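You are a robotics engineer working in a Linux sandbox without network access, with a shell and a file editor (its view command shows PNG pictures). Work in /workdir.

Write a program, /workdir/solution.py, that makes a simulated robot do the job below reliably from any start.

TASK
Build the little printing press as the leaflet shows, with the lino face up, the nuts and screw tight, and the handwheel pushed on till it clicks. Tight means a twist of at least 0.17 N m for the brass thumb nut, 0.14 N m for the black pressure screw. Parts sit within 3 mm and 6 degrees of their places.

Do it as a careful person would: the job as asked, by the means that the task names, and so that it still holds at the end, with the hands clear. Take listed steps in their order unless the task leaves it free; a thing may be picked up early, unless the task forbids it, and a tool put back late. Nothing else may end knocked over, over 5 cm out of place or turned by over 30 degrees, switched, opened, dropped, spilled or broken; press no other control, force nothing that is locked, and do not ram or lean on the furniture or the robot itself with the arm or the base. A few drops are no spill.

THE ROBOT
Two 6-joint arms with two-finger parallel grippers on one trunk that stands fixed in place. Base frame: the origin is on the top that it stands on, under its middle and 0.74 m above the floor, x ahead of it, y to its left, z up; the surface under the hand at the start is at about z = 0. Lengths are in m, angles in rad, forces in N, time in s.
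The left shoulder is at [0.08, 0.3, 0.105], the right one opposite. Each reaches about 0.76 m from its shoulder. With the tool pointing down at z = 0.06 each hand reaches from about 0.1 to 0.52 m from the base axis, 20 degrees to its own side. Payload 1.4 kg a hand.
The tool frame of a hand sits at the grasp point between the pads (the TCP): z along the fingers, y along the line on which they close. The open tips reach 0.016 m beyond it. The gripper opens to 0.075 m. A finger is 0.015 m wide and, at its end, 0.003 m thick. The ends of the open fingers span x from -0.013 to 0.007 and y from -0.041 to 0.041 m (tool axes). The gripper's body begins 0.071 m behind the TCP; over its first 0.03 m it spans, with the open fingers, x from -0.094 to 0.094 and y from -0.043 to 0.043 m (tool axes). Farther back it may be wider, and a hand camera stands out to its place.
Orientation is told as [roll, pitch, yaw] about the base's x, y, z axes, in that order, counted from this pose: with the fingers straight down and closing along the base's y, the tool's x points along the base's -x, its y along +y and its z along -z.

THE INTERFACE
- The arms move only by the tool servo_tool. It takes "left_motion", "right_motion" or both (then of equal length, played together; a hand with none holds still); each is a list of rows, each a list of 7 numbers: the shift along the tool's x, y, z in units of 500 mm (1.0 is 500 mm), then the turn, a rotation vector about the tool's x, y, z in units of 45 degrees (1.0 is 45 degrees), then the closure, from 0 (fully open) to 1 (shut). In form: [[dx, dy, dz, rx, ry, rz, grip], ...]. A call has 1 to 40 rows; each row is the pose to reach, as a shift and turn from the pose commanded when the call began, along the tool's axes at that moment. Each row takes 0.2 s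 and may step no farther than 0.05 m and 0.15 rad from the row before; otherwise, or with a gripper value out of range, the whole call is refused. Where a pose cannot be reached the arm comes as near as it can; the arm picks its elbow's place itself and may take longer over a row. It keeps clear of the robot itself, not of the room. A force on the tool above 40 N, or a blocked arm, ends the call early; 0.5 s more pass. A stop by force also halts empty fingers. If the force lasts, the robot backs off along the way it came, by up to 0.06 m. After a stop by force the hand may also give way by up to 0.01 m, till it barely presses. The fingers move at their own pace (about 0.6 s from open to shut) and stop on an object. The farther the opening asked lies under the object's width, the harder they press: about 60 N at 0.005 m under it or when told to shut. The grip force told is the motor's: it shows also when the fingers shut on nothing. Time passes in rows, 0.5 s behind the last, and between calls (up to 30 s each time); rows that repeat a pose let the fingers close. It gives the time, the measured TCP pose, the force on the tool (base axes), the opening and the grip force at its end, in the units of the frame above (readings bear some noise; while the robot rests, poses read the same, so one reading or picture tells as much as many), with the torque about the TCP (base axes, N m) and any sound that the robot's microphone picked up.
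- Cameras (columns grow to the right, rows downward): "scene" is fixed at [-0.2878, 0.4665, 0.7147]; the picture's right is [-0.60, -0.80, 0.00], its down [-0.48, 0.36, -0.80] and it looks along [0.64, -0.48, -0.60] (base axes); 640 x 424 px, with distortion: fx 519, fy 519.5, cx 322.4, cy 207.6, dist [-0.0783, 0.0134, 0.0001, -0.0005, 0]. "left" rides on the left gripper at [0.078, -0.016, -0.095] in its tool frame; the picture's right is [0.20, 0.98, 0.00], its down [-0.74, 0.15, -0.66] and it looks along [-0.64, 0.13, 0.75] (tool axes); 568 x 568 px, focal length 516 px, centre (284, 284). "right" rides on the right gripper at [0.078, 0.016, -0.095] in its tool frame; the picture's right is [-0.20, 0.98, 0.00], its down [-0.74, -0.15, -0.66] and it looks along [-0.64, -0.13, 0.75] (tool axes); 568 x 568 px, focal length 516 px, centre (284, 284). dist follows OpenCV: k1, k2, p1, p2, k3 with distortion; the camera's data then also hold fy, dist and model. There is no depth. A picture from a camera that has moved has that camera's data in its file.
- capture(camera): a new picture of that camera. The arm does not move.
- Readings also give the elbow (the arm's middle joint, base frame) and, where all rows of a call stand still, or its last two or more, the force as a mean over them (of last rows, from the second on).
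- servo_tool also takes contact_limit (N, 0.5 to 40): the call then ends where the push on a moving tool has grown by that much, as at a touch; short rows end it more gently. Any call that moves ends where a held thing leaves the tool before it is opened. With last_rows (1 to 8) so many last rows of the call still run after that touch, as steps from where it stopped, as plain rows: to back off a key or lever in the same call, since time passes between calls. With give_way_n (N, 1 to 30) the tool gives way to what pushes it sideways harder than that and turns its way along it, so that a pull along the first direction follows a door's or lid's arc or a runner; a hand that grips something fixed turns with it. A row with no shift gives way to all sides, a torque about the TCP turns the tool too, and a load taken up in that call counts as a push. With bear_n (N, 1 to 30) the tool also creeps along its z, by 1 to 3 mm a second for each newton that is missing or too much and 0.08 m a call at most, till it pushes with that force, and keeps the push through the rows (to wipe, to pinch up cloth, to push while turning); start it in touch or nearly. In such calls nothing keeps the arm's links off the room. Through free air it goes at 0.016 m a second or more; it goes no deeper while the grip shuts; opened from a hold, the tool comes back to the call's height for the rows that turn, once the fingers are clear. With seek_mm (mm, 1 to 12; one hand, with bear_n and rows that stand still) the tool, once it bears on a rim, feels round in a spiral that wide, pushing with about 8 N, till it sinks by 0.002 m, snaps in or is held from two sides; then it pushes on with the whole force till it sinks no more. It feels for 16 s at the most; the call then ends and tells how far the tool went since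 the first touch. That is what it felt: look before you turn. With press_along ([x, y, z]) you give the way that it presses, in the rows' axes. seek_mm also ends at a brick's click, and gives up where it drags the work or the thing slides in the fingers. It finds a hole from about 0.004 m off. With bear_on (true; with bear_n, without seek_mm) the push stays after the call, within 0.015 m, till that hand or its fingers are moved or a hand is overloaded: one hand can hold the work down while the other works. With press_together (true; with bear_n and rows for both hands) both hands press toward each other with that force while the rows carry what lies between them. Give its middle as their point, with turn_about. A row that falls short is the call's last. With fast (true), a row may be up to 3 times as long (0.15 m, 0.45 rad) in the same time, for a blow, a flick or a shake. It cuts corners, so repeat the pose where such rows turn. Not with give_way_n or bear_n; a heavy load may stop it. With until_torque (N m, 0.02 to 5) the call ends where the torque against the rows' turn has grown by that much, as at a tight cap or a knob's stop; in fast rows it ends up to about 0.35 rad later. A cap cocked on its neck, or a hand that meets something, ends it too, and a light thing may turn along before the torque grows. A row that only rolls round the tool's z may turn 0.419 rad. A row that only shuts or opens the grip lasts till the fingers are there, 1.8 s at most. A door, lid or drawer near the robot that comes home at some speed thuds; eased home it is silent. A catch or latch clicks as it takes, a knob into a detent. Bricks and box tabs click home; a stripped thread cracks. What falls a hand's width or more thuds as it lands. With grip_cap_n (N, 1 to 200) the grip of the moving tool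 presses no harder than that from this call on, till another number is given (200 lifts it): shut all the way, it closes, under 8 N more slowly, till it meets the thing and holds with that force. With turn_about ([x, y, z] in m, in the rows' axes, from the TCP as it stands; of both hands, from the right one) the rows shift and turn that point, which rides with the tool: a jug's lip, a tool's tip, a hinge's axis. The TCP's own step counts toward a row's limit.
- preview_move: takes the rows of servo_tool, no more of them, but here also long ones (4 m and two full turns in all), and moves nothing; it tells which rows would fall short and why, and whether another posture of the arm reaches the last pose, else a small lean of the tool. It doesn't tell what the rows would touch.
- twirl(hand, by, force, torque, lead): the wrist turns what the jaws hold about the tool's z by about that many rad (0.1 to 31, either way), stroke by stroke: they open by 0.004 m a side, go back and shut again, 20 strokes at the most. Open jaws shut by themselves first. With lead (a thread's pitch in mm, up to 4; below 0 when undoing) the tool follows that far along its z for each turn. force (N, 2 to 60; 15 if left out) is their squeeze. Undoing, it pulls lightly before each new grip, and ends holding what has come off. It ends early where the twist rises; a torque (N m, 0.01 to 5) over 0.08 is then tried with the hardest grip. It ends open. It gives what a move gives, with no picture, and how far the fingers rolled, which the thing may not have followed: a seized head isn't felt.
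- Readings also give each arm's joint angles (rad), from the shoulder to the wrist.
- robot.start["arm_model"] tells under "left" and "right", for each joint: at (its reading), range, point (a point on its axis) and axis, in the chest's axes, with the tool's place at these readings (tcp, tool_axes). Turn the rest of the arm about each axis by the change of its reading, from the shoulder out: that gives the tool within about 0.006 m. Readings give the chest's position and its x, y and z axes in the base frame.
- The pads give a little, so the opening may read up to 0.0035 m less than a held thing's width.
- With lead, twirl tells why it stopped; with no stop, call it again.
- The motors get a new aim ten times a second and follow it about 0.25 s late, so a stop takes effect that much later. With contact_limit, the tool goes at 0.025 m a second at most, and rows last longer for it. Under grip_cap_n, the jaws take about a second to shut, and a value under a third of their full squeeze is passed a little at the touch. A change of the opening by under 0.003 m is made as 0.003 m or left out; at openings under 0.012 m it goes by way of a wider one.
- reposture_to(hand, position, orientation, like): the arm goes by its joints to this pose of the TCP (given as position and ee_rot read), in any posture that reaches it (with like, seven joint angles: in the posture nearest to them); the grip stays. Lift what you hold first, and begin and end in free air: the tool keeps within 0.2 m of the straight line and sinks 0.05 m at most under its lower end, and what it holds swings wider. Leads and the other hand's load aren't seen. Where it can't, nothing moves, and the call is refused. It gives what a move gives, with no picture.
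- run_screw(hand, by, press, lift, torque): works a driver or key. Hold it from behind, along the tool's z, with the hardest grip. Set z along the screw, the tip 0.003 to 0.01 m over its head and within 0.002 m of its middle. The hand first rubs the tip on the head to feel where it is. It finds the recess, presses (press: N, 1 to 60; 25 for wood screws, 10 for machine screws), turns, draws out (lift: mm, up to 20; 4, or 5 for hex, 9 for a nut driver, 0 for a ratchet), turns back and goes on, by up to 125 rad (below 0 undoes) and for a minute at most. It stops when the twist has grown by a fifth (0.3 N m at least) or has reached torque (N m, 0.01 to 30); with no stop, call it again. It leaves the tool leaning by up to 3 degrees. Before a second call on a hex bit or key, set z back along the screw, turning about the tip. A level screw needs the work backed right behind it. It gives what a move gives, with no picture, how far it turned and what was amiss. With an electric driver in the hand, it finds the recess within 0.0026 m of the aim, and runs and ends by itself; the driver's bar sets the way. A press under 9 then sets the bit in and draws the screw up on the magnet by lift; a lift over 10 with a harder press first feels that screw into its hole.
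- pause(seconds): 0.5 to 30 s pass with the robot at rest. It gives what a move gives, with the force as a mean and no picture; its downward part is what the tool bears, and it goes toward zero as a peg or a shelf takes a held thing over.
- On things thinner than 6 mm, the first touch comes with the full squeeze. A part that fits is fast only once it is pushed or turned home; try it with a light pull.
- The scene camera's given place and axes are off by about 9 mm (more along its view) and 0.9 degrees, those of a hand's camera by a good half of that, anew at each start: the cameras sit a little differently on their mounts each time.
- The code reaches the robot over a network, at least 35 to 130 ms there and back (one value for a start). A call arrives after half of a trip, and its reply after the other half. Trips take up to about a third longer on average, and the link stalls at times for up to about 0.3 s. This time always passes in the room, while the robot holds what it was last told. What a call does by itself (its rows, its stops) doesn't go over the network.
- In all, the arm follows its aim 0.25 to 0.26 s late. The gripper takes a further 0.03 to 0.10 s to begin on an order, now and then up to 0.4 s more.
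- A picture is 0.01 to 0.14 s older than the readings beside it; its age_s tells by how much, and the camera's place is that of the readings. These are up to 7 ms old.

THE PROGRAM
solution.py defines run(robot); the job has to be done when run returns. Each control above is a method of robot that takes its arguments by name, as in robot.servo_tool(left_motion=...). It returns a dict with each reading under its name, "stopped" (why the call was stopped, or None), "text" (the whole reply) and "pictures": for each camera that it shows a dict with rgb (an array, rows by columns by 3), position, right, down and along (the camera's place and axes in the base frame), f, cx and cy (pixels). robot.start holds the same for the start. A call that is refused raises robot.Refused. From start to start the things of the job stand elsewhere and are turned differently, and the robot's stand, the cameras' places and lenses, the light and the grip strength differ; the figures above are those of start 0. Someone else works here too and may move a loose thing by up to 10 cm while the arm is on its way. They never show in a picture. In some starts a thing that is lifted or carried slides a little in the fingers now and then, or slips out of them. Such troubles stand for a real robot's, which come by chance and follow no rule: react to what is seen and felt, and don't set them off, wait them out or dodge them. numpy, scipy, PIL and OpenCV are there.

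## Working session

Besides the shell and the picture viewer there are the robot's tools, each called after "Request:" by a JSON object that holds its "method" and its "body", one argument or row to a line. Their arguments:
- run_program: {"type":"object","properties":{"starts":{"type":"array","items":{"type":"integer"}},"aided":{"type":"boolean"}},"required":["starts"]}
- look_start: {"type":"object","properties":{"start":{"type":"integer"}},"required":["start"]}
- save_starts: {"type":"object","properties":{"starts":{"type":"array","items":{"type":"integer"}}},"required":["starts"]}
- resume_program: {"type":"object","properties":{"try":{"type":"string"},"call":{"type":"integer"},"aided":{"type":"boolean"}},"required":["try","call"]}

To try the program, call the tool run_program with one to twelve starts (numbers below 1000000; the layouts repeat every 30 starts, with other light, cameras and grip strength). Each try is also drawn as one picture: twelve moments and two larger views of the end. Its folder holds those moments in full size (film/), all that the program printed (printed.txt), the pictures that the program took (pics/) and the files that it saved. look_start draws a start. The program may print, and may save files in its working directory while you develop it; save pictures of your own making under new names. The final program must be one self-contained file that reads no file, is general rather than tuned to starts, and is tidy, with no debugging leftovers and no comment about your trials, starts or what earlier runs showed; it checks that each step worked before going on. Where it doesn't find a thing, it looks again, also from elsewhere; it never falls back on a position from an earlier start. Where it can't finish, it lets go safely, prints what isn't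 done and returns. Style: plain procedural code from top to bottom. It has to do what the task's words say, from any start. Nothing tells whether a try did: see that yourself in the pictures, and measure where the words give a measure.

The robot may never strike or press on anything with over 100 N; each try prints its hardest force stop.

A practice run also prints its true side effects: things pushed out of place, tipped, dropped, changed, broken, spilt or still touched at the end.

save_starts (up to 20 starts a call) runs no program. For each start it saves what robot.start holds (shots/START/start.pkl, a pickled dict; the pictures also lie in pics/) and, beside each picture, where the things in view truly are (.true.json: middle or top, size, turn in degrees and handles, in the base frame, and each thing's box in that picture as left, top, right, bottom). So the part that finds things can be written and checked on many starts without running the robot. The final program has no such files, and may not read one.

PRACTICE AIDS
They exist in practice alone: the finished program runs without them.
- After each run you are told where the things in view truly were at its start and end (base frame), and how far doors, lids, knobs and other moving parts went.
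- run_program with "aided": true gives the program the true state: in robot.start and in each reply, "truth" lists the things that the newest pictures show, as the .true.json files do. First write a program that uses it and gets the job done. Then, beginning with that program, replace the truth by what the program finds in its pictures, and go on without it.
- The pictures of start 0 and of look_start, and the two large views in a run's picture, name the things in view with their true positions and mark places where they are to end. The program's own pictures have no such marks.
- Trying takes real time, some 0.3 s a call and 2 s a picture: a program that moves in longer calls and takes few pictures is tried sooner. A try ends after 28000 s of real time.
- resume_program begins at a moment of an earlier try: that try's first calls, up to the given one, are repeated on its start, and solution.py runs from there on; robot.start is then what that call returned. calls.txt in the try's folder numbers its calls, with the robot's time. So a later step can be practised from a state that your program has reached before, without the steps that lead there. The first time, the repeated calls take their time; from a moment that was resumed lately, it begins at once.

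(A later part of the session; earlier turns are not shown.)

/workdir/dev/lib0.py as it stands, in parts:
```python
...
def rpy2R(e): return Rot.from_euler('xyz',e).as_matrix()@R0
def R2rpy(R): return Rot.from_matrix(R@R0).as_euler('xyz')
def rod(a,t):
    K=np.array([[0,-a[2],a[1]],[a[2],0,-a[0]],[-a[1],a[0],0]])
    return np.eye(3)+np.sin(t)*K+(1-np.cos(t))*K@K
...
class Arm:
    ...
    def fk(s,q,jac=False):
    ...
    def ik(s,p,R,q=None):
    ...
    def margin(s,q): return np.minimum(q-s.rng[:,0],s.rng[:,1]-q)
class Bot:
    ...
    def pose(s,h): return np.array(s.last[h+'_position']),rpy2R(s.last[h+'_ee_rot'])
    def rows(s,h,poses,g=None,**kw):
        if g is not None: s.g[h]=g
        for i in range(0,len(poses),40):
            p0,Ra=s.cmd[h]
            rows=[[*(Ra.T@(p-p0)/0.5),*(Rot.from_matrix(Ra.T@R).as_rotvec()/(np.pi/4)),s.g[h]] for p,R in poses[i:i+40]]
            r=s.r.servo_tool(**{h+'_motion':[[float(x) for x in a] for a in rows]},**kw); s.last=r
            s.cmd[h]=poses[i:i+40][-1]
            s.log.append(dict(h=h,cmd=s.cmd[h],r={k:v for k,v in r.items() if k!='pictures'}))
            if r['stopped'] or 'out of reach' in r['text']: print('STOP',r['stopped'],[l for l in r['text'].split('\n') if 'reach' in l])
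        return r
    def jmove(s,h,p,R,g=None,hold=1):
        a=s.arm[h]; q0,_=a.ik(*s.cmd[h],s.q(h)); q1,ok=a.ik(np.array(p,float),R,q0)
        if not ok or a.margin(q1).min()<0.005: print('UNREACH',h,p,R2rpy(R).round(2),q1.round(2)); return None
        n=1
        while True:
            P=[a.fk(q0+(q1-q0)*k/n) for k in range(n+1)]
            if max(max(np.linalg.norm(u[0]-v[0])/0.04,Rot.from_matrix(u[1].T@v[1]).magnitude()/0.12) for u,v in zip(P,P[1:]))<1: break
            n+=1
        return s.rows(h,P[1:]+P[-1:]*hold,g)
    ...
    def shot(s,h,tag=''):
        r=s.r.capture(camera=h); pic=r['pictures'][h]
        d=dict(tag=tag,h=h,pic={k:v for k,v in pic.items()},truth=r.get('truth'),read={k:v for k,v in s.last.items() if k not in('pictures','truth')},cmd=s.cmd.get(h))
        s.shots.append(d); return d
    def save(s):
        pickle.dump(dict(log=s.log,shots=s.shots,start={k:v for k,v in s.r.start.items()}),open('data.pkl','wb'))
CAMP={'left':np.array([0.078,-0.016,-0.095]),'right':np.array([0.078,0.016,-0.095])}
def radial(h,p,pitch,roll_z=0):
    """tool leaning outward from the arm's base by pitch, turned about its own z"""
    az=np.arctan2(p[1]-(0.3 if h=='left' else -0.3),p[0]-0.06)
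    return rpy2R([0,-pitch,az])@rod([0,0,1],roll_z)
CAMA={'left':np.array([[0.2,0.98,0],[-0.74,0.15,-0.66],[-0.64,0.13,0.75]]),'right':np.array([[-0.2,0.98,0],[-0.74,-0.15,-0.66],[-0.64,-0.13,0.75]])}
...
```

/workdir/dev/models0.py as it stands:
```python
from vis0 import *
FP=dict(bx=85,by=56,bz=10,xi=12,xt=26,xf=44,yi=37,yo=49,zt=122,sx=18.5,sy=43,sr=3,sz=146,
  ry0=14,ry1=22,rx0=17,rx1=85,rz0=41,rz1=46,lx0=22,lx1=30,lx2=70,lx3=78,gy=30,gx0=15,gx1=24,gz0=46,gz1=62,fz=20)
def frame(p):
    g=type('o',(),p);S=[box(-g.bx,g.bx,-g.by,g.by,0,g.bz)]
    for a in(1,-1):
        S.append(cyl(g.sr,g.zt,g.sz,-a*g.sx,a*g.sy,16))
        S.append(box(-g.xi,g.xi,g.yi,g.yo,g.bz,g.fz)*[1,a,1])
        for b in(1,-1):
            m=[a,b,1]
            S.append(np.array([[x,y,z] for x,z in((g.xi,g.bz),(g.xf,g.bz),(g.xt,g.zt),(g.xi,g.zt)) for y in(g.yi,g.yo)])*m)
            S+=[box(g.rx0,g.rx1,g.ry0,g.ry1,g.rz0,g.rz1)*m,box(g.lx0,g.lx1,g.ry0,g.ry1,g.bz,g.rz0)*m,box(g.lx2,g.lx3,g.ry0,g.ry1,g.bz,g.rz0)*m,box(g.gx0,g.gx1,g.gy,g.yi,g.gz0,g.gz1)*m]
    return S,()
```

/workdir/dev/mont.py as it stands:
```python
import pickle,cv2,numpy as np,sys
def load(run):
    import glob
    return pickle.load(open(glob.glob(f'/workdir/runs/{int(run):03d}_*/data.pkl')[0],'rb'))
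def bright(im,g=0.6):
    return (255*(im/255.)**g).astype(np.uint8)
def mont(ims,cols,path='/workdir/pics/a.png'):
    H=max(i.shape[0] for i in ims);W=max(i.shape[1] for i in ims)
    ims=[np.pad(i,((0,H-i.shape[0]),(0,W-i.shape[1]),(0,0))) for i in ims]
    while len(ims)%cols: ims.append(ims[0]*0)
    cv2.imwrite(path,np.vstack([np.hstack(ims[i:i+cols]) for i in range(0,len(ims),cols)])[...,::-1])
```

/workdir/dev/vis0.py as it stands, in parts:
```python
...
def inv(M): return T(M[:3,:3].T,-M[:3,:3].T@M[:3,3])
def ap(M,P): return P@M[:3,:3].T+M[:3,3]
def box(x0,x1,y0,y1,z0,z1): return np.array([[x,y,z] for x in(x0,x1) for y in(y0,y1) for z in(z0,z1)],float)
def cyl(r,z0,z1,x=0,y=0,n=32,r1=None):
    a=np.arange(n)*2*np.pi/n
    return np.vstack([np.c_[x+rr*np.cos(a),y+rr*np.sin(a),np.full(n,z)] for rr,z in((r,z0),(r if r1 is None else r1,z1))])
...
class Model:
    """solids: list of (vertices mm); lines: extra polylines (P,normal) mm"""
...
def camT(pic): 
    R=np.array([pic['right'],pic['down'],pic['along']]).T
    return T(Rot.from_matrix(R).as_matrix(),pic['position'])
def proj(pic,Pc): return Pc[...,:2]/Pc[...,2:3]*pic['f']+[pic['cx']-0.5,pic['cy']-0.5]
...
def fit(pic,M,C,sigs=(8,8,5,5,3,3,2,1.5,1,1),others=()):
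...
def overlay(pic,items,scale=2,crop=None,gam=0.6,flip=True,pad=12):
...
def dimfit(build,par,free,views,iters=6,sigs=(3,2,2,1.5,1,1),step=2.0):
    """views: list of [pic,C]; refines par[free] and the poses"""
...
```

View /workdir/pics/a.png

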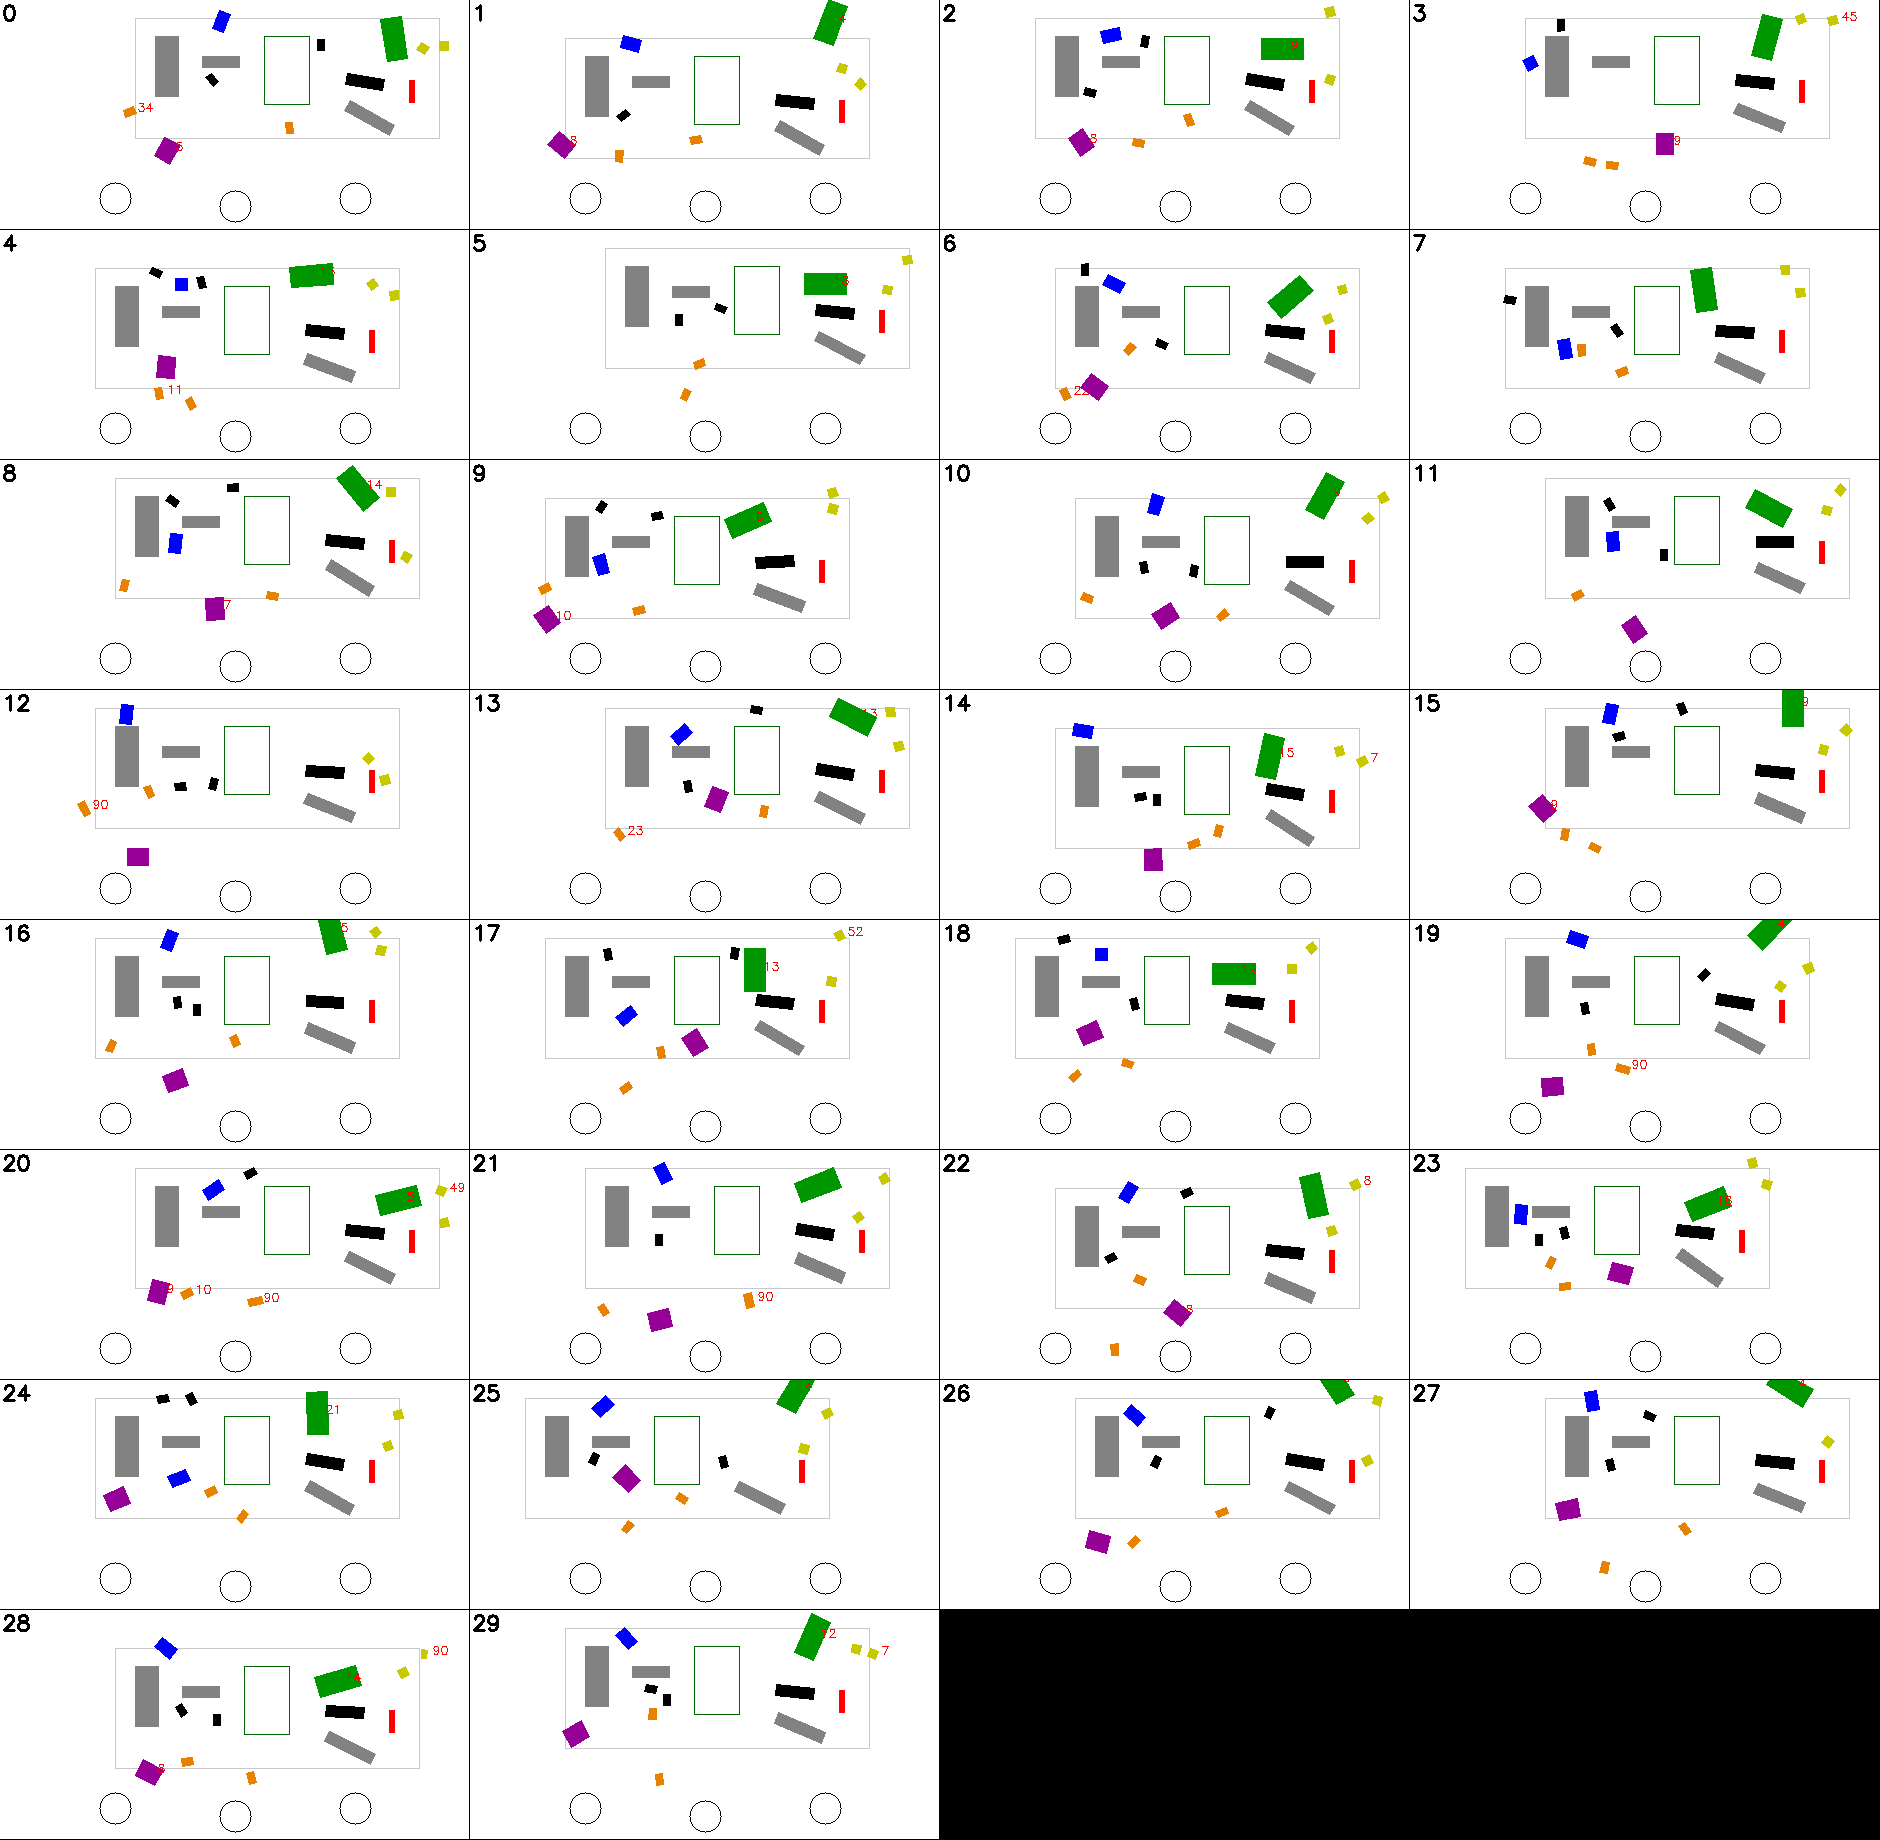

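```bash
cd /workdir; python3 - <<'E'
s=open('dev/lib0.py').read()
s=s.replace("""print('STOP',r['stopped'],[l for l in r['text'].split('\\n') if 'reach' in l])
""","""
                print('STOP',r['stopped'],[l for l in r['text'].split('\\n') if 'reach' in l])
                if not kw: s.sync(h); return None
""")
s=s.replace("    def jmove(","""    def sync(s,h):
        p,R=s.pose(h); q,_=s.arm[h].ik(p,R,s.q(h)); q=np.clip(q,s.arm[h].rng[:,0]+0.03,s.arm[h].rng[:,1]-0.03); p,R=s.arm[h].fk(q)
        try: s.last=s.r.reposture_to(hand=h,position=[float(x) for x in p],orientation=[float(x) for x in R2rpy(R)])
        except s.r.Refused as e: print('refused',e)
        s.cmd[h]=(p,R)
    def jmove(""")
s=s.replace("print('UNREACH',h,p,R2rpy(R).round(2),q1.round(2)); return None","return None")
open('dev/lib0.py','w').write(s)
E
cat dev/lib0.py > solution.py; cat >> solution.py <<'E'
def run(robot):
    b=Bot(robot)
    T=robot.start['truth']; T=T['things'] if isinstance(T,dict) else T
    F=np.array([t['centre'] for t in T if t['name']=='steel yoke'][0])-[0.02,0.165,-0.058]
    rng=np.random.default_rng(int(F[0]*1000+F[1]*100+500))
    for h,sg in(('left',1),('right',-1)): b.sync(h); b.jmove(h,[0.25,0.33*sg,0.2],rpy2R([0,-0.3,0]))
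    for h,sg in(('left',1),('right',-1)):
        n=0;a=b.arm[h]
        while n<14:
            p=F+[rng.uniform(-0.2,0.03),sg*rng.uniform(-0.08,0.22),rng.uniform(0.115,0.17)]
            R=radial(h,p,rng.uniform(0.1,0.8),rng.uniform(-1.7,1.7))@rod([1,0,0],rng.uniform(-0.4,0.4))
            c=CAMA[h]@(R.T@(F-p)-CAMP[h]); uv=c[:2]/c[2]*516+284
            if not(200<uv[0]<370 and 110<uv[1]<290): continue
            q,ok=a.ik(p,R)
            if not ok or a.margin(q).min()<0.05: continue
            if b.jmove(h,p,R): d=b.shot(h,'frame'); d['F']=F; d['qprev']=b.log[-2]['cmd']
            n+=1
        b.jmove(h,[0.25,0.33*sg,0.2],rpy2R([0,-0.3,0]))
    b.save()
E
```

```text
(no output)
```

Request:
{"method": "run_program", "body": {
  "starts": [1,8,13,25],
  "aided": true
}}

```text
start 1: the program ran to its end; ended at 90 s after 62 calls; force stops 0; side effects: none; picture: runs/009_start1/film.png
truly, at the start (base frame, m): bronze fork bearing middle [0.164, 0.214, 0.024], turned 88.0 degrees; black pressure block middle [0.266, 0.204, 0.014], turned 38.0 degrees; bronze fork bearing middle [0.205, 0.023, 0.024], turned -168.0 degrees; steel roller middle [0.21, -0.237, 0.026], turned 150.0 degrees; press bed middle [0.34, 0.27, 0.021], turned -90.0 degrees; lino block middle [0.193, 0.358, 0.011], turned -40.0 degrees; black rubber roller middle [0.3, -0.225, 0.026], turned 175.0 degrees; steel yoke middle [0.35, 0.135, 0.021], turned -90.0 degrees; green bridge plate middle [0.499, -0.314, 0.011], turned 160.0 degrees; brass thumb nut middle [0.384, -0.343, 0.013], turned -105.0 degrees; brass thumb nut middle [0.345, -0.389, 0.013], turned -45.0 degrees; black pressure screw middle [0.445, 0.185, 0.021], turned -14.0 degrees; red handwheel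 middle [0.276, -0.342, 0.034], turned -180.0 degrees; press frame middle [0.33, -0.03, 0.079], turned -90.0 degrees; blue postcard pack middle [0.612, -0.46, 0.011], turned -93.0 degrees; press parts board middle [0.31, -0.03, 0.015], turned -90.0 degrees
truly, at the end (base frame, m): bronze fork bearing middle [0.164, 0.214, 0.024], turned 88.0 degrees; black pressure block middle [0.266, 0.204, 0.014], turned 38.0 degrees; bronze fork bearing middle [0.205, 0.023, 0.024], turned -168.0 degrees; black pressure block middle [0.348, -0.125, 0.014], turned 3.0 degrees; steel roller middle [0.21, -0.237, 0.026], turned 150.0 degrees; press bed middle [0.34, 0.27, 0.021], turned -90.0 degrees; lino block middle [0.193, 0.358, 0.011], turned -40.0 degrees; black rubber roller middle [0.3, -0.225, 0.026], turned 175.0 degrees; steel yoke middle [0.35, 0.135, 0.021], turned -90.0 degrees; green bridge plate middle [0.499, -0.314, 0.011], turned 160.0 degrees; brass thumb nut middle [0.384, -0.343, 0.013], turned -105.0 degrees; brass thumb nut middle [0.345, -0.389, 0.013], turned -45.0 degrees; black pressure screw middle [0.445, 0.185, 0.021], turned -14.0 degrees; red handwheel middle [0.276, -0.342, 0.034], turned -180.0 degrees; folded red t-shirt middle [0.25, -0.565, 0.031], turned -89.0 degrees; folded red t-shirt middle [0.26, -0.561, 0.01], turned -91.0 degrees

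start 8: the program ran to its end; ended at 92 s after 62 calls; force stops 0; side effects: none; picture: runs/009_start8/film.png
truly, at the start (base frame, m): bronze fork bearing middle [0.241, 0.276, 0.024], turned 77.0 degrees; black pressure block middle [0.452, 0.156, 0.014], turned 144.0 degrees; bronze fork bearing middle [0.215, -0.093, 0.024], turned 171.0 degrees; black pressure block middle [0.486, 0.005, 0.014], turned 2.0 degrees; steel roller middle [0.26, -0.287, 0.026], turned 148.0 degrees; press bed middle [0.39, 0.22, 0.021], turned -90.0 degrees; lino block middle [0.183, 0.05, 0.01], turned 93.0 degrees; black rubber roller middle [0.35, -0.275, 0.026], turned 174.0 degrees; steel yoke middle [0.4, 0.085, 0.021], turned -90.0 degrees; green bridge plate middle [0.484, -0.308, 0.02], turned 40.0 degrees; brass thumb nut middle [0.312, -0.428, 0.013], turned -120.0 degrees; brass thumb nut middle [0.475, -0.39, 0.013], turned -90.0 degrees; black pressure screw middle [0.346, 0.148, 0.021], turned -96.0 degrees; red handwheel middle [0.326, -0.392, 0.034], turned -180.0 degrees; press frame middle [0.38, -0.08, 0.079], turned -90.0 degrees; press parts board middle [0.36, -0.08, 0.015], turned -90.0 degrees
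truly, at the end (base frame, m): bronze fork bearing middle [0.241, 0.276, 0.024], turned 77.0 degrees; black pressure block middle [0.452, 0.156, 0.014], turned 144.0 degrees; bronze fork bearing middle [0.215, -0.093, 0.024], turned 171.0 degrees; steel roller middle [0.26, -0.287, 0.026], turned 148.0 degrees; press bed middle [0.39, 0.22, 0.021], turned -90.0 degrees; lino block middle [0.183, 0.05, 0.01], turned 93.0 degrees; black rubber roller middle [0.35, -0.275, 0.026], turned 174.0 degrees; steel yoke middle [0.4, 0.085, 0.021], turned -90.0 degrees; green bridge plate middle [0.484, -0.308, 0.02], turned 40.0 degrees; brass thumb nut middle [0.312, -0.428, 0.013], turned -120.0 degrees; brass thumb nut middle [0.475, -0.39, 0.013], turned -90.0 degrees; black pressure screw middle [0.346, 0.148, 0.021], turned -96.0 degrees; red handwheel middle [0.326, -0.392, 0.034], turned -180.0 degrees; press frame middle [0.38, -0.08, 0.079], turned -90.0 degrees; press parts board middle [0.36, -0.08, 0.015], turned -90.0 degrees; folded red t-shirt middle [0.3, -0.615, 0.031], turned -89.0 degrees

start 13: the program ran to its end; ended at 96 s after 62 calls; force stops 0; side effects: none; picture: runs/009_start13/film.png
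truly, at the start (base frame, m): bronze fork bearing middle [0.194, 0.214, 0.02], turned -50.0 degrees; black pressure block middle [0.314, 0.043, 0.014], turned 102.0 degrees; bronze fork bearing middle [0.251, -0.147, 0.024], turned 81.0 degrees; black pressure block middle [0.505, -0.128, 0.014], turned -10.0 degrees; steel roller middle [0.26, -0.337, 0.026], turned 154.0 degrees; press bed middle [0.39, 0.17, 0.021], turned -90.0 degrees; lino block middle [0.281, -0.029, 0.013], turned -112.0 degrees; black rubber roller middle [0.35, -0.325, 0.026], turned 171.0 degrees; steel yoke middle [0.4, 0.035, 0.021], turned -90.0 degrees; green bridge plate middle [0.487, -0.37, 0.019], turned -117.0 degrees; brass thumb nut middle [0.5, -0.464, 0.013], turned -87.0 degrees; brass thumb nut middle [0.414, -0.485, 0.013], turned -170.0 degrees; black pressure screw middle [0.444, 0.058, 0.021], turned -138.0 degrees; red handwheel middle [0.326, -0.442, 0.034], turned -180.0 degrees; press frame middle [0.38, -0.13, 0.079], turned -90.0 degrees; press parts board middle [0.36, -0.13, 0.015], turned -90.0 degrees
truly, at the end (base frame, m): bronze fork bearing middle [0.194, 0.214, 0.02], turned -50.0 degrees; black pressure block middle [0.314, 0.043, 0.014], turned 102.0 degrees; bronze fork bearing middle [0.251, -0.147, 0.024], turned 81.0 degrees; black pressure block middle [0.505, -0.128, 0.014], turned -10.0 degrees; steel roller middle [0.26, -0.337, 0.026], turned 154.0 degrees; press bed middle [0.39, 0.17, 0.021], turned -90.0 degrees; lino block middle [0.281, -0.029, 0.013], turned -112.0 degrees; black rubber roller middle [0.35, -0.325, 0.026], turned 171.0 degrees; steel yoke middle [0.4, 0.035, 0.021], turned -90.0 degrees; green bridge plate middle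 [0.487, -0.37, 0.019], turned -117.0 degrees; brass thumb nut middle [0.5, -0.464, 0.013], turned -87.0 degrees; brass thumb nut middle [0.414, -0.485, 0.013], turned -170.0 degrees; black pressure screw middle [0.444, 0.058, 0.021], turned -138.0 degrees; red handwheel middle [0.326, -0.442, 0.034], turned -180.0 degrees; press frame middle [0.38, -0.13, 0.079], turned -90.0 degrees; press parts board middle [0.36, -0.13, 0.015], turned -90.0 degrees

start 25: the program ran to its end; ended at 98 s after 62 calls; force stops 0; side effects: none; picture: runs/009_start25/film.png
truly, at the start (base frame, m): bronze fork bearing middle [0.187, 0.193, 0.018], turned 50.0 degrees; black pressure block middle [0.357, 0.277, 0.014], turned -115.0 degrees; bronze fork bearing middle [0.258, 0.058, 0.024], turned -34.0 degrees; black pressure block middle [0.35, -0.046, 0.014], turned -77.0 degrees; steel roller middle [0.26, -0.137, 0.026], turned 153.0 degrees; press bed middle [0.39, 0.37, 0.021], turned -90.0 degrees; lino block middle [0.308, 0.196, 0.013], turned 135.0 degrees; steel yoke middle [0.4, 0.235, 0.021], turned -90.0 degrees; green bridge plate middle [0.53, -0.228, 0.012], turned -29.0 degrees; brass thumb nut middle [0.382, -0.248, 0.013], turned 167.0 degrees; brass thumb nut middle [0.472, -0.306, 0.013], turned -150.0 degrees; black pressure screw middle [0.489, 0.255, 0.021], turned -136.0 degrees; red handwheel middle [0.326, -0.242, 0.034], turned -180.0 degrees; folded red t-shirt middle [0.3, -0.465, 0.031], turned -89.0 degrees; folded red t-shirt middle [0.31, -0.461, 0.01], turned -91.0 degrees; press frame middle [0.38, 0.07, 0.079], turned -90.0 degrees
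truly, at the end (base frame, m): black pressure block middle [0.357, 0.277, 0.014], turned -115.0 degrees; bronze fork bearing middle [0.258, 0.058, 0.024], turned -34.0 degrees; black pressure block middle [0.35, -0.046, 0.014], turned -77.0 degrees; steel roller middle [0.26, -0.137, 0.026], turned 153.0 degrees; press bed middle [0.39, 0.37, 0.021], turned -90.0 degrees; lino block middle [0.308, 0.196, 0.013], turned 135.0 degrees; black rubber roller middle [0.35, -0.125, 0.026], turned 170.0 degrees; steel yoke middle [0.4, 0.235, 0.021], turned -90.0 degrees; green bridge plate middle [0.53, -0.228, 0.012], turned -29.0 degrees; brass thumb nut middle [0.382, -0.248, 0.013], turned 167.0 degrees; brass thumb nut middle [0.472, -0.306, 0.013], turned -150.0 degrees; black pressure screw middle [0.489, 0.255, 0.021], turned -136.0 degrees; red handwheel middle [0.326, -0.242, 0.034], turned -180.0 degrees; folded red t-shirt middle [0.3, -0.465, 0.031], turned -89.0 degrees; folded red t-shirt middle [0.31, -0.461, 0.01], turned -91.0 degrees; press frame middle [0.38, 0.07, 0.079], turned -90.0 degrees
```

```bash
cd /workdir/dev; cat > f3.py <<'E'
from models0 import *
from mont import *
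import glob,time
def green(pic):
    im=cv2.GaussianBlur(pic['rgb'].astype(np.float32),(0,0),1.5)+6
    return np.log(im[...,1]/im[...,0])
def silhouette(pic,M,C,pad=0):
    im=np.zeros((568+2*pad,568+2*pad),np.uint8)
    for V in M.V:
        cv2.fillConvexPoly(im,cv2.convexHull((proj(pic,ap(C,V))+pad).astype(np.float32)).astype(np.int32),1)
    return im
def coarse(pic,M,C):
    g=np.clip((green(pic)-0.08)/0.1,-1,1);best=None
    for roll in(-0.07,0,0.07):
        C1=T(rod([0,0,1],roll))@C
        s=silhouette(pic,M,C1,100).astype(np.float32)
        r=cv2.matchTemplate(cv2.resize(s,None,fx=.25,fy=.25,interpolation=cv2.INTER_AREA),cv2.resize(g,None,fx=.25,fy=.25,interpolation=cv2.INTER_AREA)+0.3,cv2.TM_CCORR)
        _,v,_,l=cv2.minMaxLoc(r);d=(100-np.array(l)*4)/516
        if best is None or v>best[0]: best=(v,T(Rot.from_rotvec([-d[1],d[0],0]).as_matrix())@C1)
    return best[1]
if __name__=='__main__':
    p,_=pickle.load(open('ba3.pkl','rb'));p.update(rz0=44.5,rz1=50,ry0=16,ry1=23.4)
    M=Model(*frame(p),step=3);out=[];ims=[]
    for run in sorted(glob.glob('../runs/009_*')):
        for s in pickle.load(open(run+'/data.pkl','rb'))['shots']:
            W=T(p=s['F']*[1,1,0]+[0,0,0.006]);C0=inv(camT(s['pic']))@W;t=time.time()
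            C=coarse(s['pic'],M,C0)
            R=[fit(s['pic'],M,T(p=C[:3,3]*k)@C,(10,10,8,6,5,4,3,2,1.5,1,1)) for k in(-0.03,0,0.03)]
            C,sc,rms=max(R,key=lambda r:r[1]);s['C']=C;s['W']=W;s['sc']=sc;s['run']=run;s['pic'].pop('feat');out.append(s)
            D=C0@inv(C);print(run[-2:],s['h'][0],'%.2f %.2f'%(sc,rms),[round(float(r[1]),2) for r in R],(Rot.from_matrix(D[:3,:3]).as_rotvec()*57.3).round(1),(D[:3,3]*1000).round(1)) if len(out)%4==0 else 0
    pickle.dump(out,open('views9.pkl','wb'));print(time.time()-t,sorted(round(float(s['sc']),2) for s in out)[:20])
E
python3 f3.py
```

```text
t1 l 0.70 0.48 [0.57, 0.7, 0.7] [ 1.5  3.8 -0.2] [-9.4  7.9  9.1]
t1 l 0.58 0.59 [0.58, 0.58, 0.57] [-2.7 -0.6 -2.7] [ -5.  -11.    6.2]
t1 l 0.53 0.60 [0.53, 0.51, 0.49] [-3.6  1.  -2.5] [-10.5 -11.8   8. ]
t1 r 0.63 0.54 [0.63, 0.63, 0.63] [-0.6 -0.6  1.5] [ 6.3 -5.1 -5.3]
t1 r 0.61 0.62 [0.61, 0.61, 0.61] [-0.4 -1.4  1.9] [11.6 -6.  -6.6]
t1 r 0.56 0.57 [0.56, 0.56, 0.56] [-0.1 -0.3  1.8] [ 5.3 -4.4 -6.1]
t1 r 0.56 0.59 [0.56, 0.56, 0.56] [-0.6  0.1  1.8] [ 2.7 -7.4 -8.5]
13 l 0.67 0.53 [0.67, 0.67, 0.61] [-2.6  5.8 -1.8] [-20.9   9.6  -6.6]
13 l 0.56 0.60 [0.56, 0.56, 0.56] [-2.5 -0.6 -5.3] [-13.5 -12.4 -24. ]
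13 l 0.66 0.58 [0.66, 0.66, 0.66] [-4.5  4.  -4. ] [-27.1  -1.4 -10.6]
13 r 0.58 0.57 [0.58, 0.58, 0.58] [-0.5  1.1  0.2] [-8.7  0.8 -9.2]
13 r 0.51 0.59 [0.51, 0.51, 0.5] [-0.5  1.3  0.3] [ -9.2   2.1 -10.8]
13 r 0.59 0.55 [0.59, 0.59, 0.59] [-1.3  1.2  0.7] [ -6.6  -1.8 -14.5]
13 r 0.57 0.58 [0.57, 0.57, 0.57] [-1.6  1.7  0. ] [ -7.8  -1.1 -10.4]
25 l 0.65 0.61 [0.65, 0.65, 0.65] [ 1.8 -4.6  2.9] [13.  -1.2 -4.2]
25 l 0.59 0.53 [0.59, 0.59, 0.59] [ 1.1 -1.3  3.9] [13.1  5.8 -1.2]
25 l 0.51 0.56 [0.51, 0.51, 0.49] [-0.3 -1.3  5. ] [12.8  2.7  0.6]
25 r 0.65 0.52 [0.65, 0.65, 0.65] [ 2.4  2.9 -0.1] [-1.3 -7.7 -1.5]
25 r 0.56 0.55 [0.55, 0.55, 0.56] [ 0.9 -1.5 -3.2] [-4.5 -2.6  4.3]
25 r 0.66 0.54 [0.66, 0.66, 0.66] [ 3.2  2.  -0.6] [-2.8 -7.8 -5.1]
25 r 0.57 0.56 [0.57, 0.57, 0.57] [ 3.  -0.2 -2.7] [-8.7 -5.5 -0.5]
t8 l 0.52 0.61 [0.52, 0.52, 0.52] [-3.2  1.2  0.4] [-0.5 -7.6  3.5]
t8 l 0.59 0.62 [0.59, 0.59, 0.59] [1.2 1.5 0.6] [-5.4  4.3  0.3]
t8 l 0.58 0.65 [0.58, 0.58, 0.58] [0.4 2.3 0.9] [-7.4 -0.7 -1.2]
t8 r 0.62 0.52 [0.62, 0.62, 0.62] [1.6 1.5 1.7] [ -1.7  -2.2 -17.4]
t8 r 0.63 0.62 [0.63, 0.63, 0.63] [0.4 2.2 1.8] [  0.1  -9.4 -15.6]
t8 r 0.53 0.57 [0.53, 0.53, 0.53] [ 1.5 -1.  -1.9] [ -4.9  -1.4 -12.7]
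t8 r 0.57 0.56 [0.57, 0.57, 0.57] [ 1.7 -1.3 -2.1] [ -3.7  -2.  -13.3]
0.5423412322998047 [0.34, 0.47, 0.47, 0.49, 0.49, 0.5, 0.5, 0.5, 0.51, 0.51, 0.51, 0.52, 0.52, 0.52, 0.53, 0.53, 0.53, 0.53, 0.53, 0.54]
```

```bash
cd /workdir/dev; cat >> models0.py <<'E'
FP2=dict(bx=85,by=56,bz=11.5,xi=10.7,xt=26.3,xf=42,yi=35.8,yo=47.6,zt=122,sx=18.8,sy=41.7,sr=3,sz=145.5,ch=1.5,cz=1.5,
  ry0=16,ry1=23.5,rx0=16.5,rx1=84.5,rz0=45,rz1=50,lx0=21.5,lx1=29.5,lx2=70,lx3=79,ly0=16.5,ly1=23.4,gy=29.5,gx0=15,gx1=26,gz0=46,gz1=58,gz2=63,gy2=34,fz=21)
def frame2(p):
    g=type('o',(),p);S=[box(-g.bx,g.bx,-g.by,g.by,0,g.bz)]
    for a in(1,-1):
        S.append(cyl(g.sr,g.zt,g.sz,-a*g.sx,a*g.sy,16))
        S.append(box(-g.xi,g.xi,g.yi,g.yo,g.bz,g.fz)*[1,a,1])
        for b in(1,-1):
            m=[a,b,1]
            S.append(np.array([[x,y,z] for x,z in((g.xi,g.bz),(g.xf,g.bz),(g.xt,g.zt),(g.xi+g.ch,g.zt),(g.xi,g.zt-g.cz)) for y in(g.yi,g.yo)])*m)
            S+=[box(g.rx0,g.rx1,g.ry0,g.ry1,g.rz0,g.rz1)*m,box(g.lx0,g.lx1,g.ly0,g.ly1,g.bz,g.rz0)*m,box(g.lx2,g.lx3,g.ly0,g.ly1,g.bz,g.rz0)*m]
            S.append(np.array([[x,y,z] for y,z in((g.gy,g.gz0),(g.yi,g.gz0),(g.yi,g.gz2),(g.gy2,g.gz2),(g.gy,g.gz1)) for x in(g.gx0,g.gx1)])*m)
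    return S,()
E
cat > f4.py <<'E'
from models0 import *
from mont import *
S=[s for s in pickle.load(open('views9.pkl','rb')) if s['sc']>0.45]
V=[[s['pic'],s['C']] for s in S[::2]]
p=dict(FP2)
free=[k for k in p if k not in('bx','by')]
for it in range(2): M=dimfit(frame2,p,free,V,sigs=(4,4,3,3,2,2,1.5,1.5,1) if it==0 else (2,1.5,1.5,1,1))
pickle.dump(p,open('fp.pkl','wb'))
d=[np.linalg.norm(v[1][:3,3]) for v in V];o=np.argsort(d)
mont([overlay(V[i][0],[(M,V[i][1])],2.4,crop=[100,0,480,380]) for i in o[:2]],2)
E
python3 f4.py
```

```text
score 0.78 rms 0.42 bz=10.45(0.03) xi=10.66(0.01) xt=26.00(0.02) xf=41.88(0.02) yi=35.33(0.01) yo=47.03(0.01) zt=120.99(0.05) sx=18.57(0.02) sy=41.30(0.02) sr=2.90(0.01) sz=144.62(0.06) ch=1.00(0.03) cz=1.94(0.04) ry0=18.03(0.01) ry1=26.20(0.01) rx0=16.94(0.03) rx1=82.36(0.03) rz0=42.12(0.04) rz1=48.94(0.04) lx0=20.33(0.03) lx1=29.92(0.03) lx2=69.61(0.02) lx3=79.12(0.02) ly0=18.86(0.02) ly1=25.38(0.02) gy=29.65(0.02) gx0=15.13(0.03) gx1=26.11(0.03) gz0=43.26(0.08) gz1=57.78(0.06) gz2=61.30(0.06) gy2=35.14(0.05) fz=20.46(0.05)
score 0.78 rms 0.42 bz=10.44(0.03) xi=10.66(0.01) xt=25.99(0.02) xf=41.87(0.02) yi=35.33(0.01) yo=47.03(0.01) zt=120.95(0.05) sx=18.55(0.02) sy=41.31(0.02) sr=2.91(0.01) sz=144.58(0.06) ch=1.01(0.03) cz=1.94(0.04) ry0=18.03(0.01) ry1=26.20(0.01) rx0=16.94(0.03) rx1=82.34(0.03) rz0=42.09(0.04) rz1=48.91(0.04) lx0=20.32(0.03) lx1=29.92(0.03) lx2=69.60(0.02) lx3=79.11(0.02) ly0=18.85(0.02) ly1=25.38(0.02) gy=29.68(0.02) gx0=15.04(0.03) gx1=26.21(0.03) gz0=43.30(0.08) gz1=57.67(0.06) gz2=61.18(0.06) gy2=33.11(0.05) fz=20.42(0.05)
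```

View /workdir/pics/a.png

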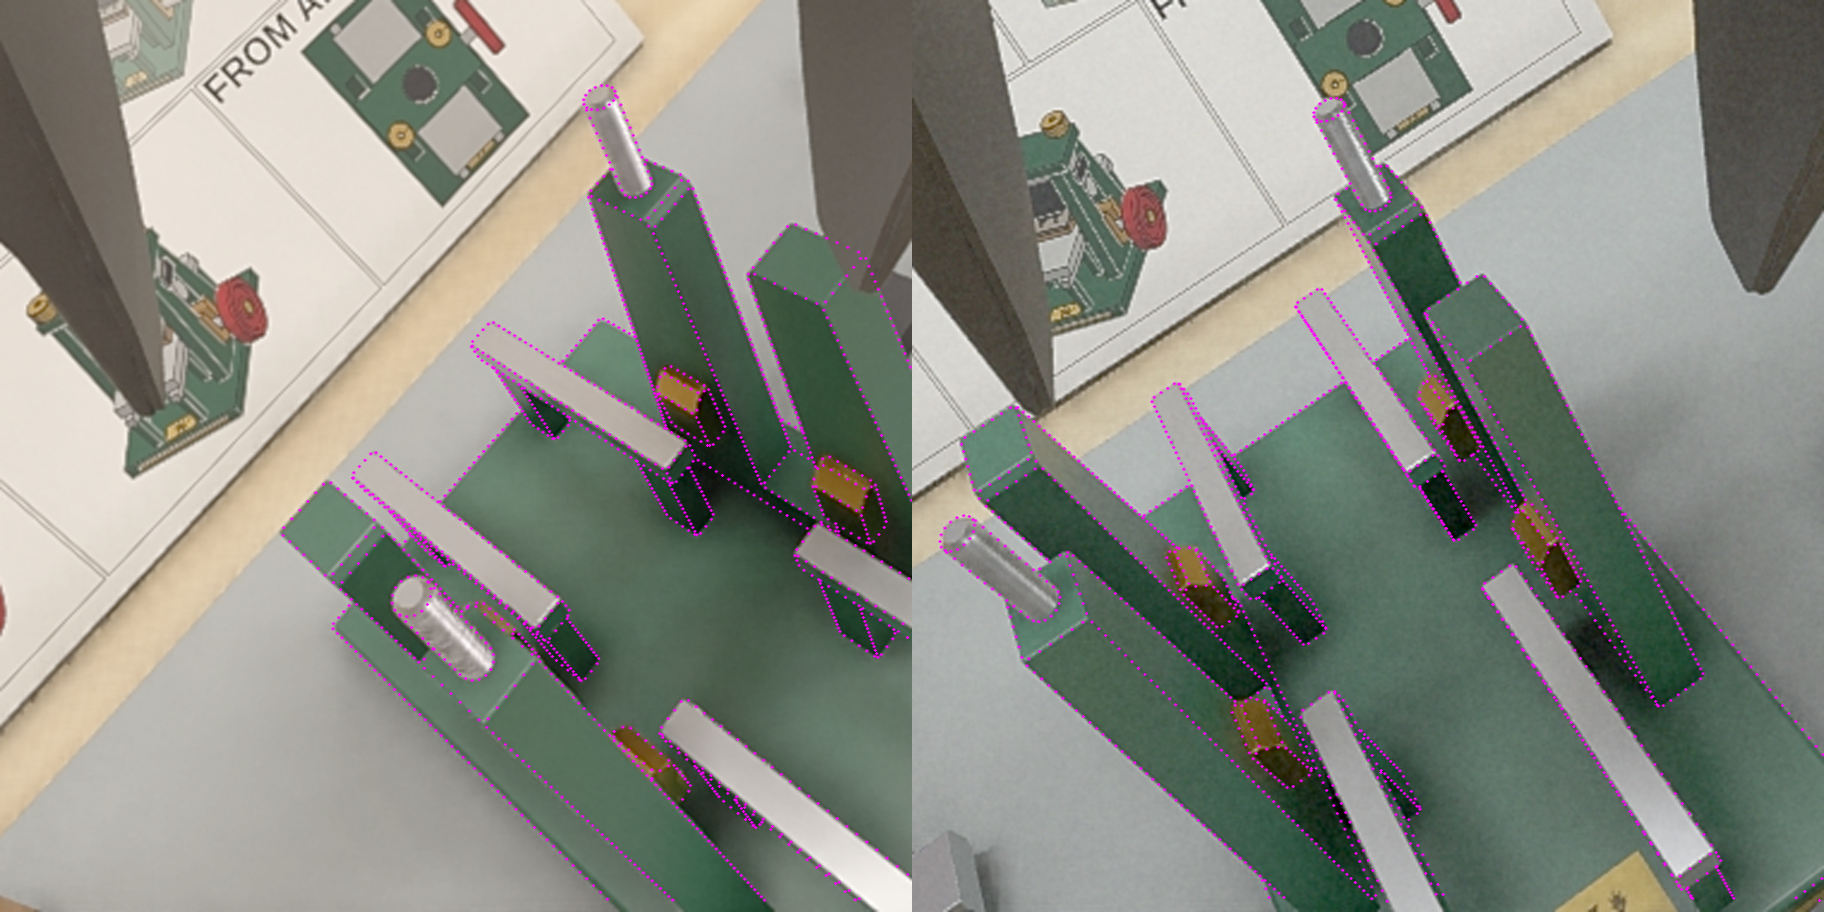

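```bash
cd /workdir/dev; cat > f5.py <<'E'
from models0 import *
from mont import *
S=[s for s in pickle.load(open('views9.pkl','rb')) if s['sc']>0.45]
p=pickle.load(open('fp.pkl','rb'))
p={k:v*1.008 for k,v in p.items()}
for k in p:
    if k in('bz','zt','sz','rz0','rz1','gz0','gz1','gz2','fz'): p[k]-=0.0
print({k:round(float(v),1) for k,v in p.items()})
pickle.dump(p,open('fp2.pkl','wb'))
M=Model(*frame2(p),step=2.5)
for s in S:
    C=s['C'].copy();C[:3,3]*=1.008
    s['C'],s['sc'],rms=fit(s['pic'],M,C,(4,3,2,2,1.5,1,1,1));s['pic'].pop('feat');s['pic'].pop('rgb')
pickle.dump(S,open('poses9.pkl','wb'));print(sorted(round(float(s['sc']),2) for s in S)[:10])
E
python3 f5.py
cat > f6.py <<'E'
from vis0 import *
import pickle
from scipy.optimize import least_squares
from kin import load
np.set_printoptions(linewidth=200,suppress=True)
S=pickle.load(open('poses9.pkl','rb'))
def X6(x): return T(Rot.from_rotvec(x[:3]).as_matrix(),x[3:6])
for run in sorted(set(s['run'] for s in S)):
  A=load(int(run.split('start')[1]))
  for h in('left','right'):
    V=[s for s in S if s['run']==run and s['h']==h];a=A[h]
    for s in V:
        s['Tt']=T(rpy2R(s['read'][h+'_ee_rot']),s['read'][h+'_position']);s['q']=a.ik(s['Tt'][:3,3],s['Tt'][:3,:3],np.array(s['read'][h+'_joint angles'])[J])[0]
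        s['Tc']=s['W']@inv(s['C']);s['mount']=inv(s['Tt'])@camT(s['pic'])
        s['qc']=a.ik(*s['cmd'],s['q'])[0]
    mt=np.array([np.r_[Rot.from_matrix((inv(V[0]['mount'])@s['mount'])[:3,:3]).as_rotvec()*1000,s['mount'][:3,3]*1000] for s in V])
    if run[-2:]=='t1': print('mount sd',mt.std(0).round(2),mt.mean(0).round(1),V[0]['mount'].round(4))
    m0=V[0]['mount']
    def res(x,mode):
        r=[]
        for s in V:
            dq=x[6:12]*(mode>=1)
            if mode>=2:
                p,R,Jm,P,Ax=a.fk(s['q'],True);tau=-Jm[2]
                dq=dq+x[12:18]*tau
            if mode>=3: dq=dq+x[18:24]*np.sign(s['q']-s['qc'])
            p,R=a.fk(s['q']+dq);E=inv(s['Tc']@inv(m0))@T(R,p)@X6(x[:6])
            r.append(np.r_[Rot.from_matrix(E[:3,:3]).as_rotvec()/0.003,E[:3,3]/0.0005])
        return np.r_[np.ravel(r),x[:3]/0.1,x[3:6]/0.02,x[6:12]/0.03,x[12:18]/0.1,x[18:]/0.01]
    for mode in range(4):
        o=least_squares(res,np.zeros(24),args=(mode,));r=o.fun[:-24].reshape(-1,6)
        print(run[-2:],h[0],mode,'rms mrad %.1f mm %.2f'%(r[:,:3].std()*3,r[:,3:].std()*.5),(o.x[:6+6*mode]*1000).round(0 if mode else 1) if mode in(1,3) else '')
E
python3 f6.py
```

```text
{'bx': 85.7, 'by': 56.4, 'bz': 10.5, 'xi': 10.7, 'xt': 26.2, 'xf': 42.2, 'yi': 35.6, 'yo': 47.4, 'zt': 121.9, 'sx': 18.7, 'sy': 41.6, 'sr': 2.9, 'sz': 145.7, 'ch': 1.0, 'cz': 2.0, 'ry0': 18.2, 'ry1': 26.4, 'rx0': 17.1, 'rx1': 83.0, 'rz0': 42.4, 'rz1': 49.3, 'lx0': 20.5, 'lx1': 30.2, 'lx2': 70.2, 'lx3': 79.7, 'ly0': 19.0, 'ly1': 25.6, 'gy': 29.9, 'gx0': 15.2, 'gx1': 26.4, 'gz0': 43.6, 'gz1': 58.1, 'gz2': 61.7, 'gy2': 33.4, 'fz': 20.6}
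[0.46, 0.67, 0.69, 0.7, 0.71, 0.71, 0.71, 0.72, 0.72, 0.72]
mount sd [1.18 0.67 0.99 0.29 0.55 0.23] [  1.5   0.9  -0.7  78.5 -16.1 -95.4] [[ 0.2017 -0.7378 -0.6442  0.078 ]
 [ 0.9795  0.1529  0.1315 -0.0171]
 [ 0.0015 -0.6575  0.7534 -0.0952]
 [ 0.      0.      0.      1.    ]]
t1 l 0 rms mrad 24.2 mm 2.84 
t1 l 1 rms mrad 5.5 mm 1.43 [  4.  -5. -73.  -3.  -5.   3.  45. -11.  22. -40.  64.   7.]
t1 l 2 rms mrad 5.3 mm 1.26 
t1 l 3 rms mrad 4.8 mm 1.18 [  5.  -1. -74.  -3.  -5.   3.  46. -23.  24. -44.  67.   7.   0.  36.   3.   9.  27.  41.   1.  -2.   2.  -2.   1.   2.]
mount sd [1.06 1.01 1.21 0.41 0.52 0.22] [ -0.6  -0.1  -0.5  78.5  16.8 -95.4] [[-0.2039 -0.7394 -0.6416  0.0776]
 [ 0.979  -0.1538 -0.1338  0.0171]
 [ 0.0003 -0.6554  0.7552 -0.0956]
 [ 0.      0.      0.      1.    ]]
t1 r 0 rms mrad 5.4 mm 1.98 
t1 r 1 rms mrad 5.4 mm 1.37 [ -3.  -6.  31.   6.   8.  -7.   2.  -6.  29. -26.  -3.   4.]
t1 r 2 rms mrad 4.8 mm 1.14 
t1 r 3 rms mrad 4.6 mm 1.10 [ -6.  -4.  32.   5.   8.  -8.   3. -24.  51. -33.  -0.   4.  -0.  70. -56.  65. -20. 158.   2.   1.   0.  -1.  -1.   0.]
13 l 0 rms mrad 29.0 mm 8.57 
13 l 1 rms mrad 11.5 mm 3.98 [  11.   -9. -114.   10.   -9.  -12.   45.  -34.   21.  -50.   19.   11.]
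13 l 2 rms mrad 12.2 mm 3.01 
13 l 3 rms mrad 13.2 mm 2.66 [  16.   -2. -114.    9.  -10.  -10.   45.  -83.  117.  -71.   23.   11.   -0.  104. -259.  190.  217.  -99.   -3.    1.    4.    7.   -4.   -5.]
13 r 0 rms mrad 11.8 mm 2.01 
13 r 1 rms mrad 3.6 mm 1.40 [  4. -16.  -5.   5.  -4. -13.   6. -17.  22. -22. -12.  -1.]
13 r 2 rms mrad 3.3 mm 0.80 
13 r 3 rms mrad 3.3 mm 0.68 [  3. -14.  -3.   5.  -4. -13.   6. -42.  50. -31. -10.  -1.  -0.  94. -83.  86.  -7.  41.   3.  -0.   1.   1.   1.   1.]
25 l 0 rms mrad 21.5 mm 2.73 
25 l 1 rms mrad 2.6 mm 1.13 [  3.  -7.  84.   0.   4.  -3. -13.  22. -20.  44.  -9.  -8.]
25 l 2 rms mrad 2.8 mm 0.95 
25 l 3 rms mrad 2.7 mm 0.76 [  2.  -7.  83.   0.   4.  -1. -12.  27. -43.  54.  -9.  -8.   0. -17.  49. -33.   5. -10.   0.  -2.  -5.  -1.   1.   2.]
25 r 0 rms mrad 22.5 mm 4.77 
25 r 1 rms mrad 4.2 mm 1.47 [  2.  13. -38.   4.   2.   4. -21.  13.  -7.  46.  -5.  -3.]
25 r 2 rms mrad 4.4 mm 1.21 
25 r 3 rms mrad 4.1 mm 1.18 [  3.  14. -39.   4.   2.   5. -22.  20. -39.  47.  -6.  -3.   0. -15.  77.  34.  40. -28.   3.   0.  -0.   0.   2.   1.]
t8 l 0 rms mrad 21.9 mm 1.68 
t8 l 1 rms mrad 2.7 mm 0.63 [ -8. -15. -27.  -2.  -0.  -2.  19.   2.   8.  -5.  53.   3.]
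t8 l 2 rms mrad 2.6 mm 0.62 
t8 l 3 rms mrad 2.1 mm 0.42 [ -8. -13. -27.  -1.  -0.  -2.  20.   3.  12.  -6.  53.   2.  -0.  -5. -13.  19.  27. -18.   2.  -1.  -0.  -0.   1.   1.]
t8 r 0 rms mrad 23.0 mm 3.93 
t8 r 1 rms mrad 4.3 mm 1.18 [  1.  -5. -37.  11.   3.  -4. -33.  12. -19.  57. -37.  -3.]
t8 r 2 rms mrad 3.9 mm 1.17 
t8 r 3 rms mrad 3.6 mm 1.10 [  1.  -6. -36.  11.   3.  -5. -32.   4. -28.  55. -37.  -3.   0.  36.  37.  -4. -50.  57.   2.  -3.  -3.  -0.   1.  -0.]
```

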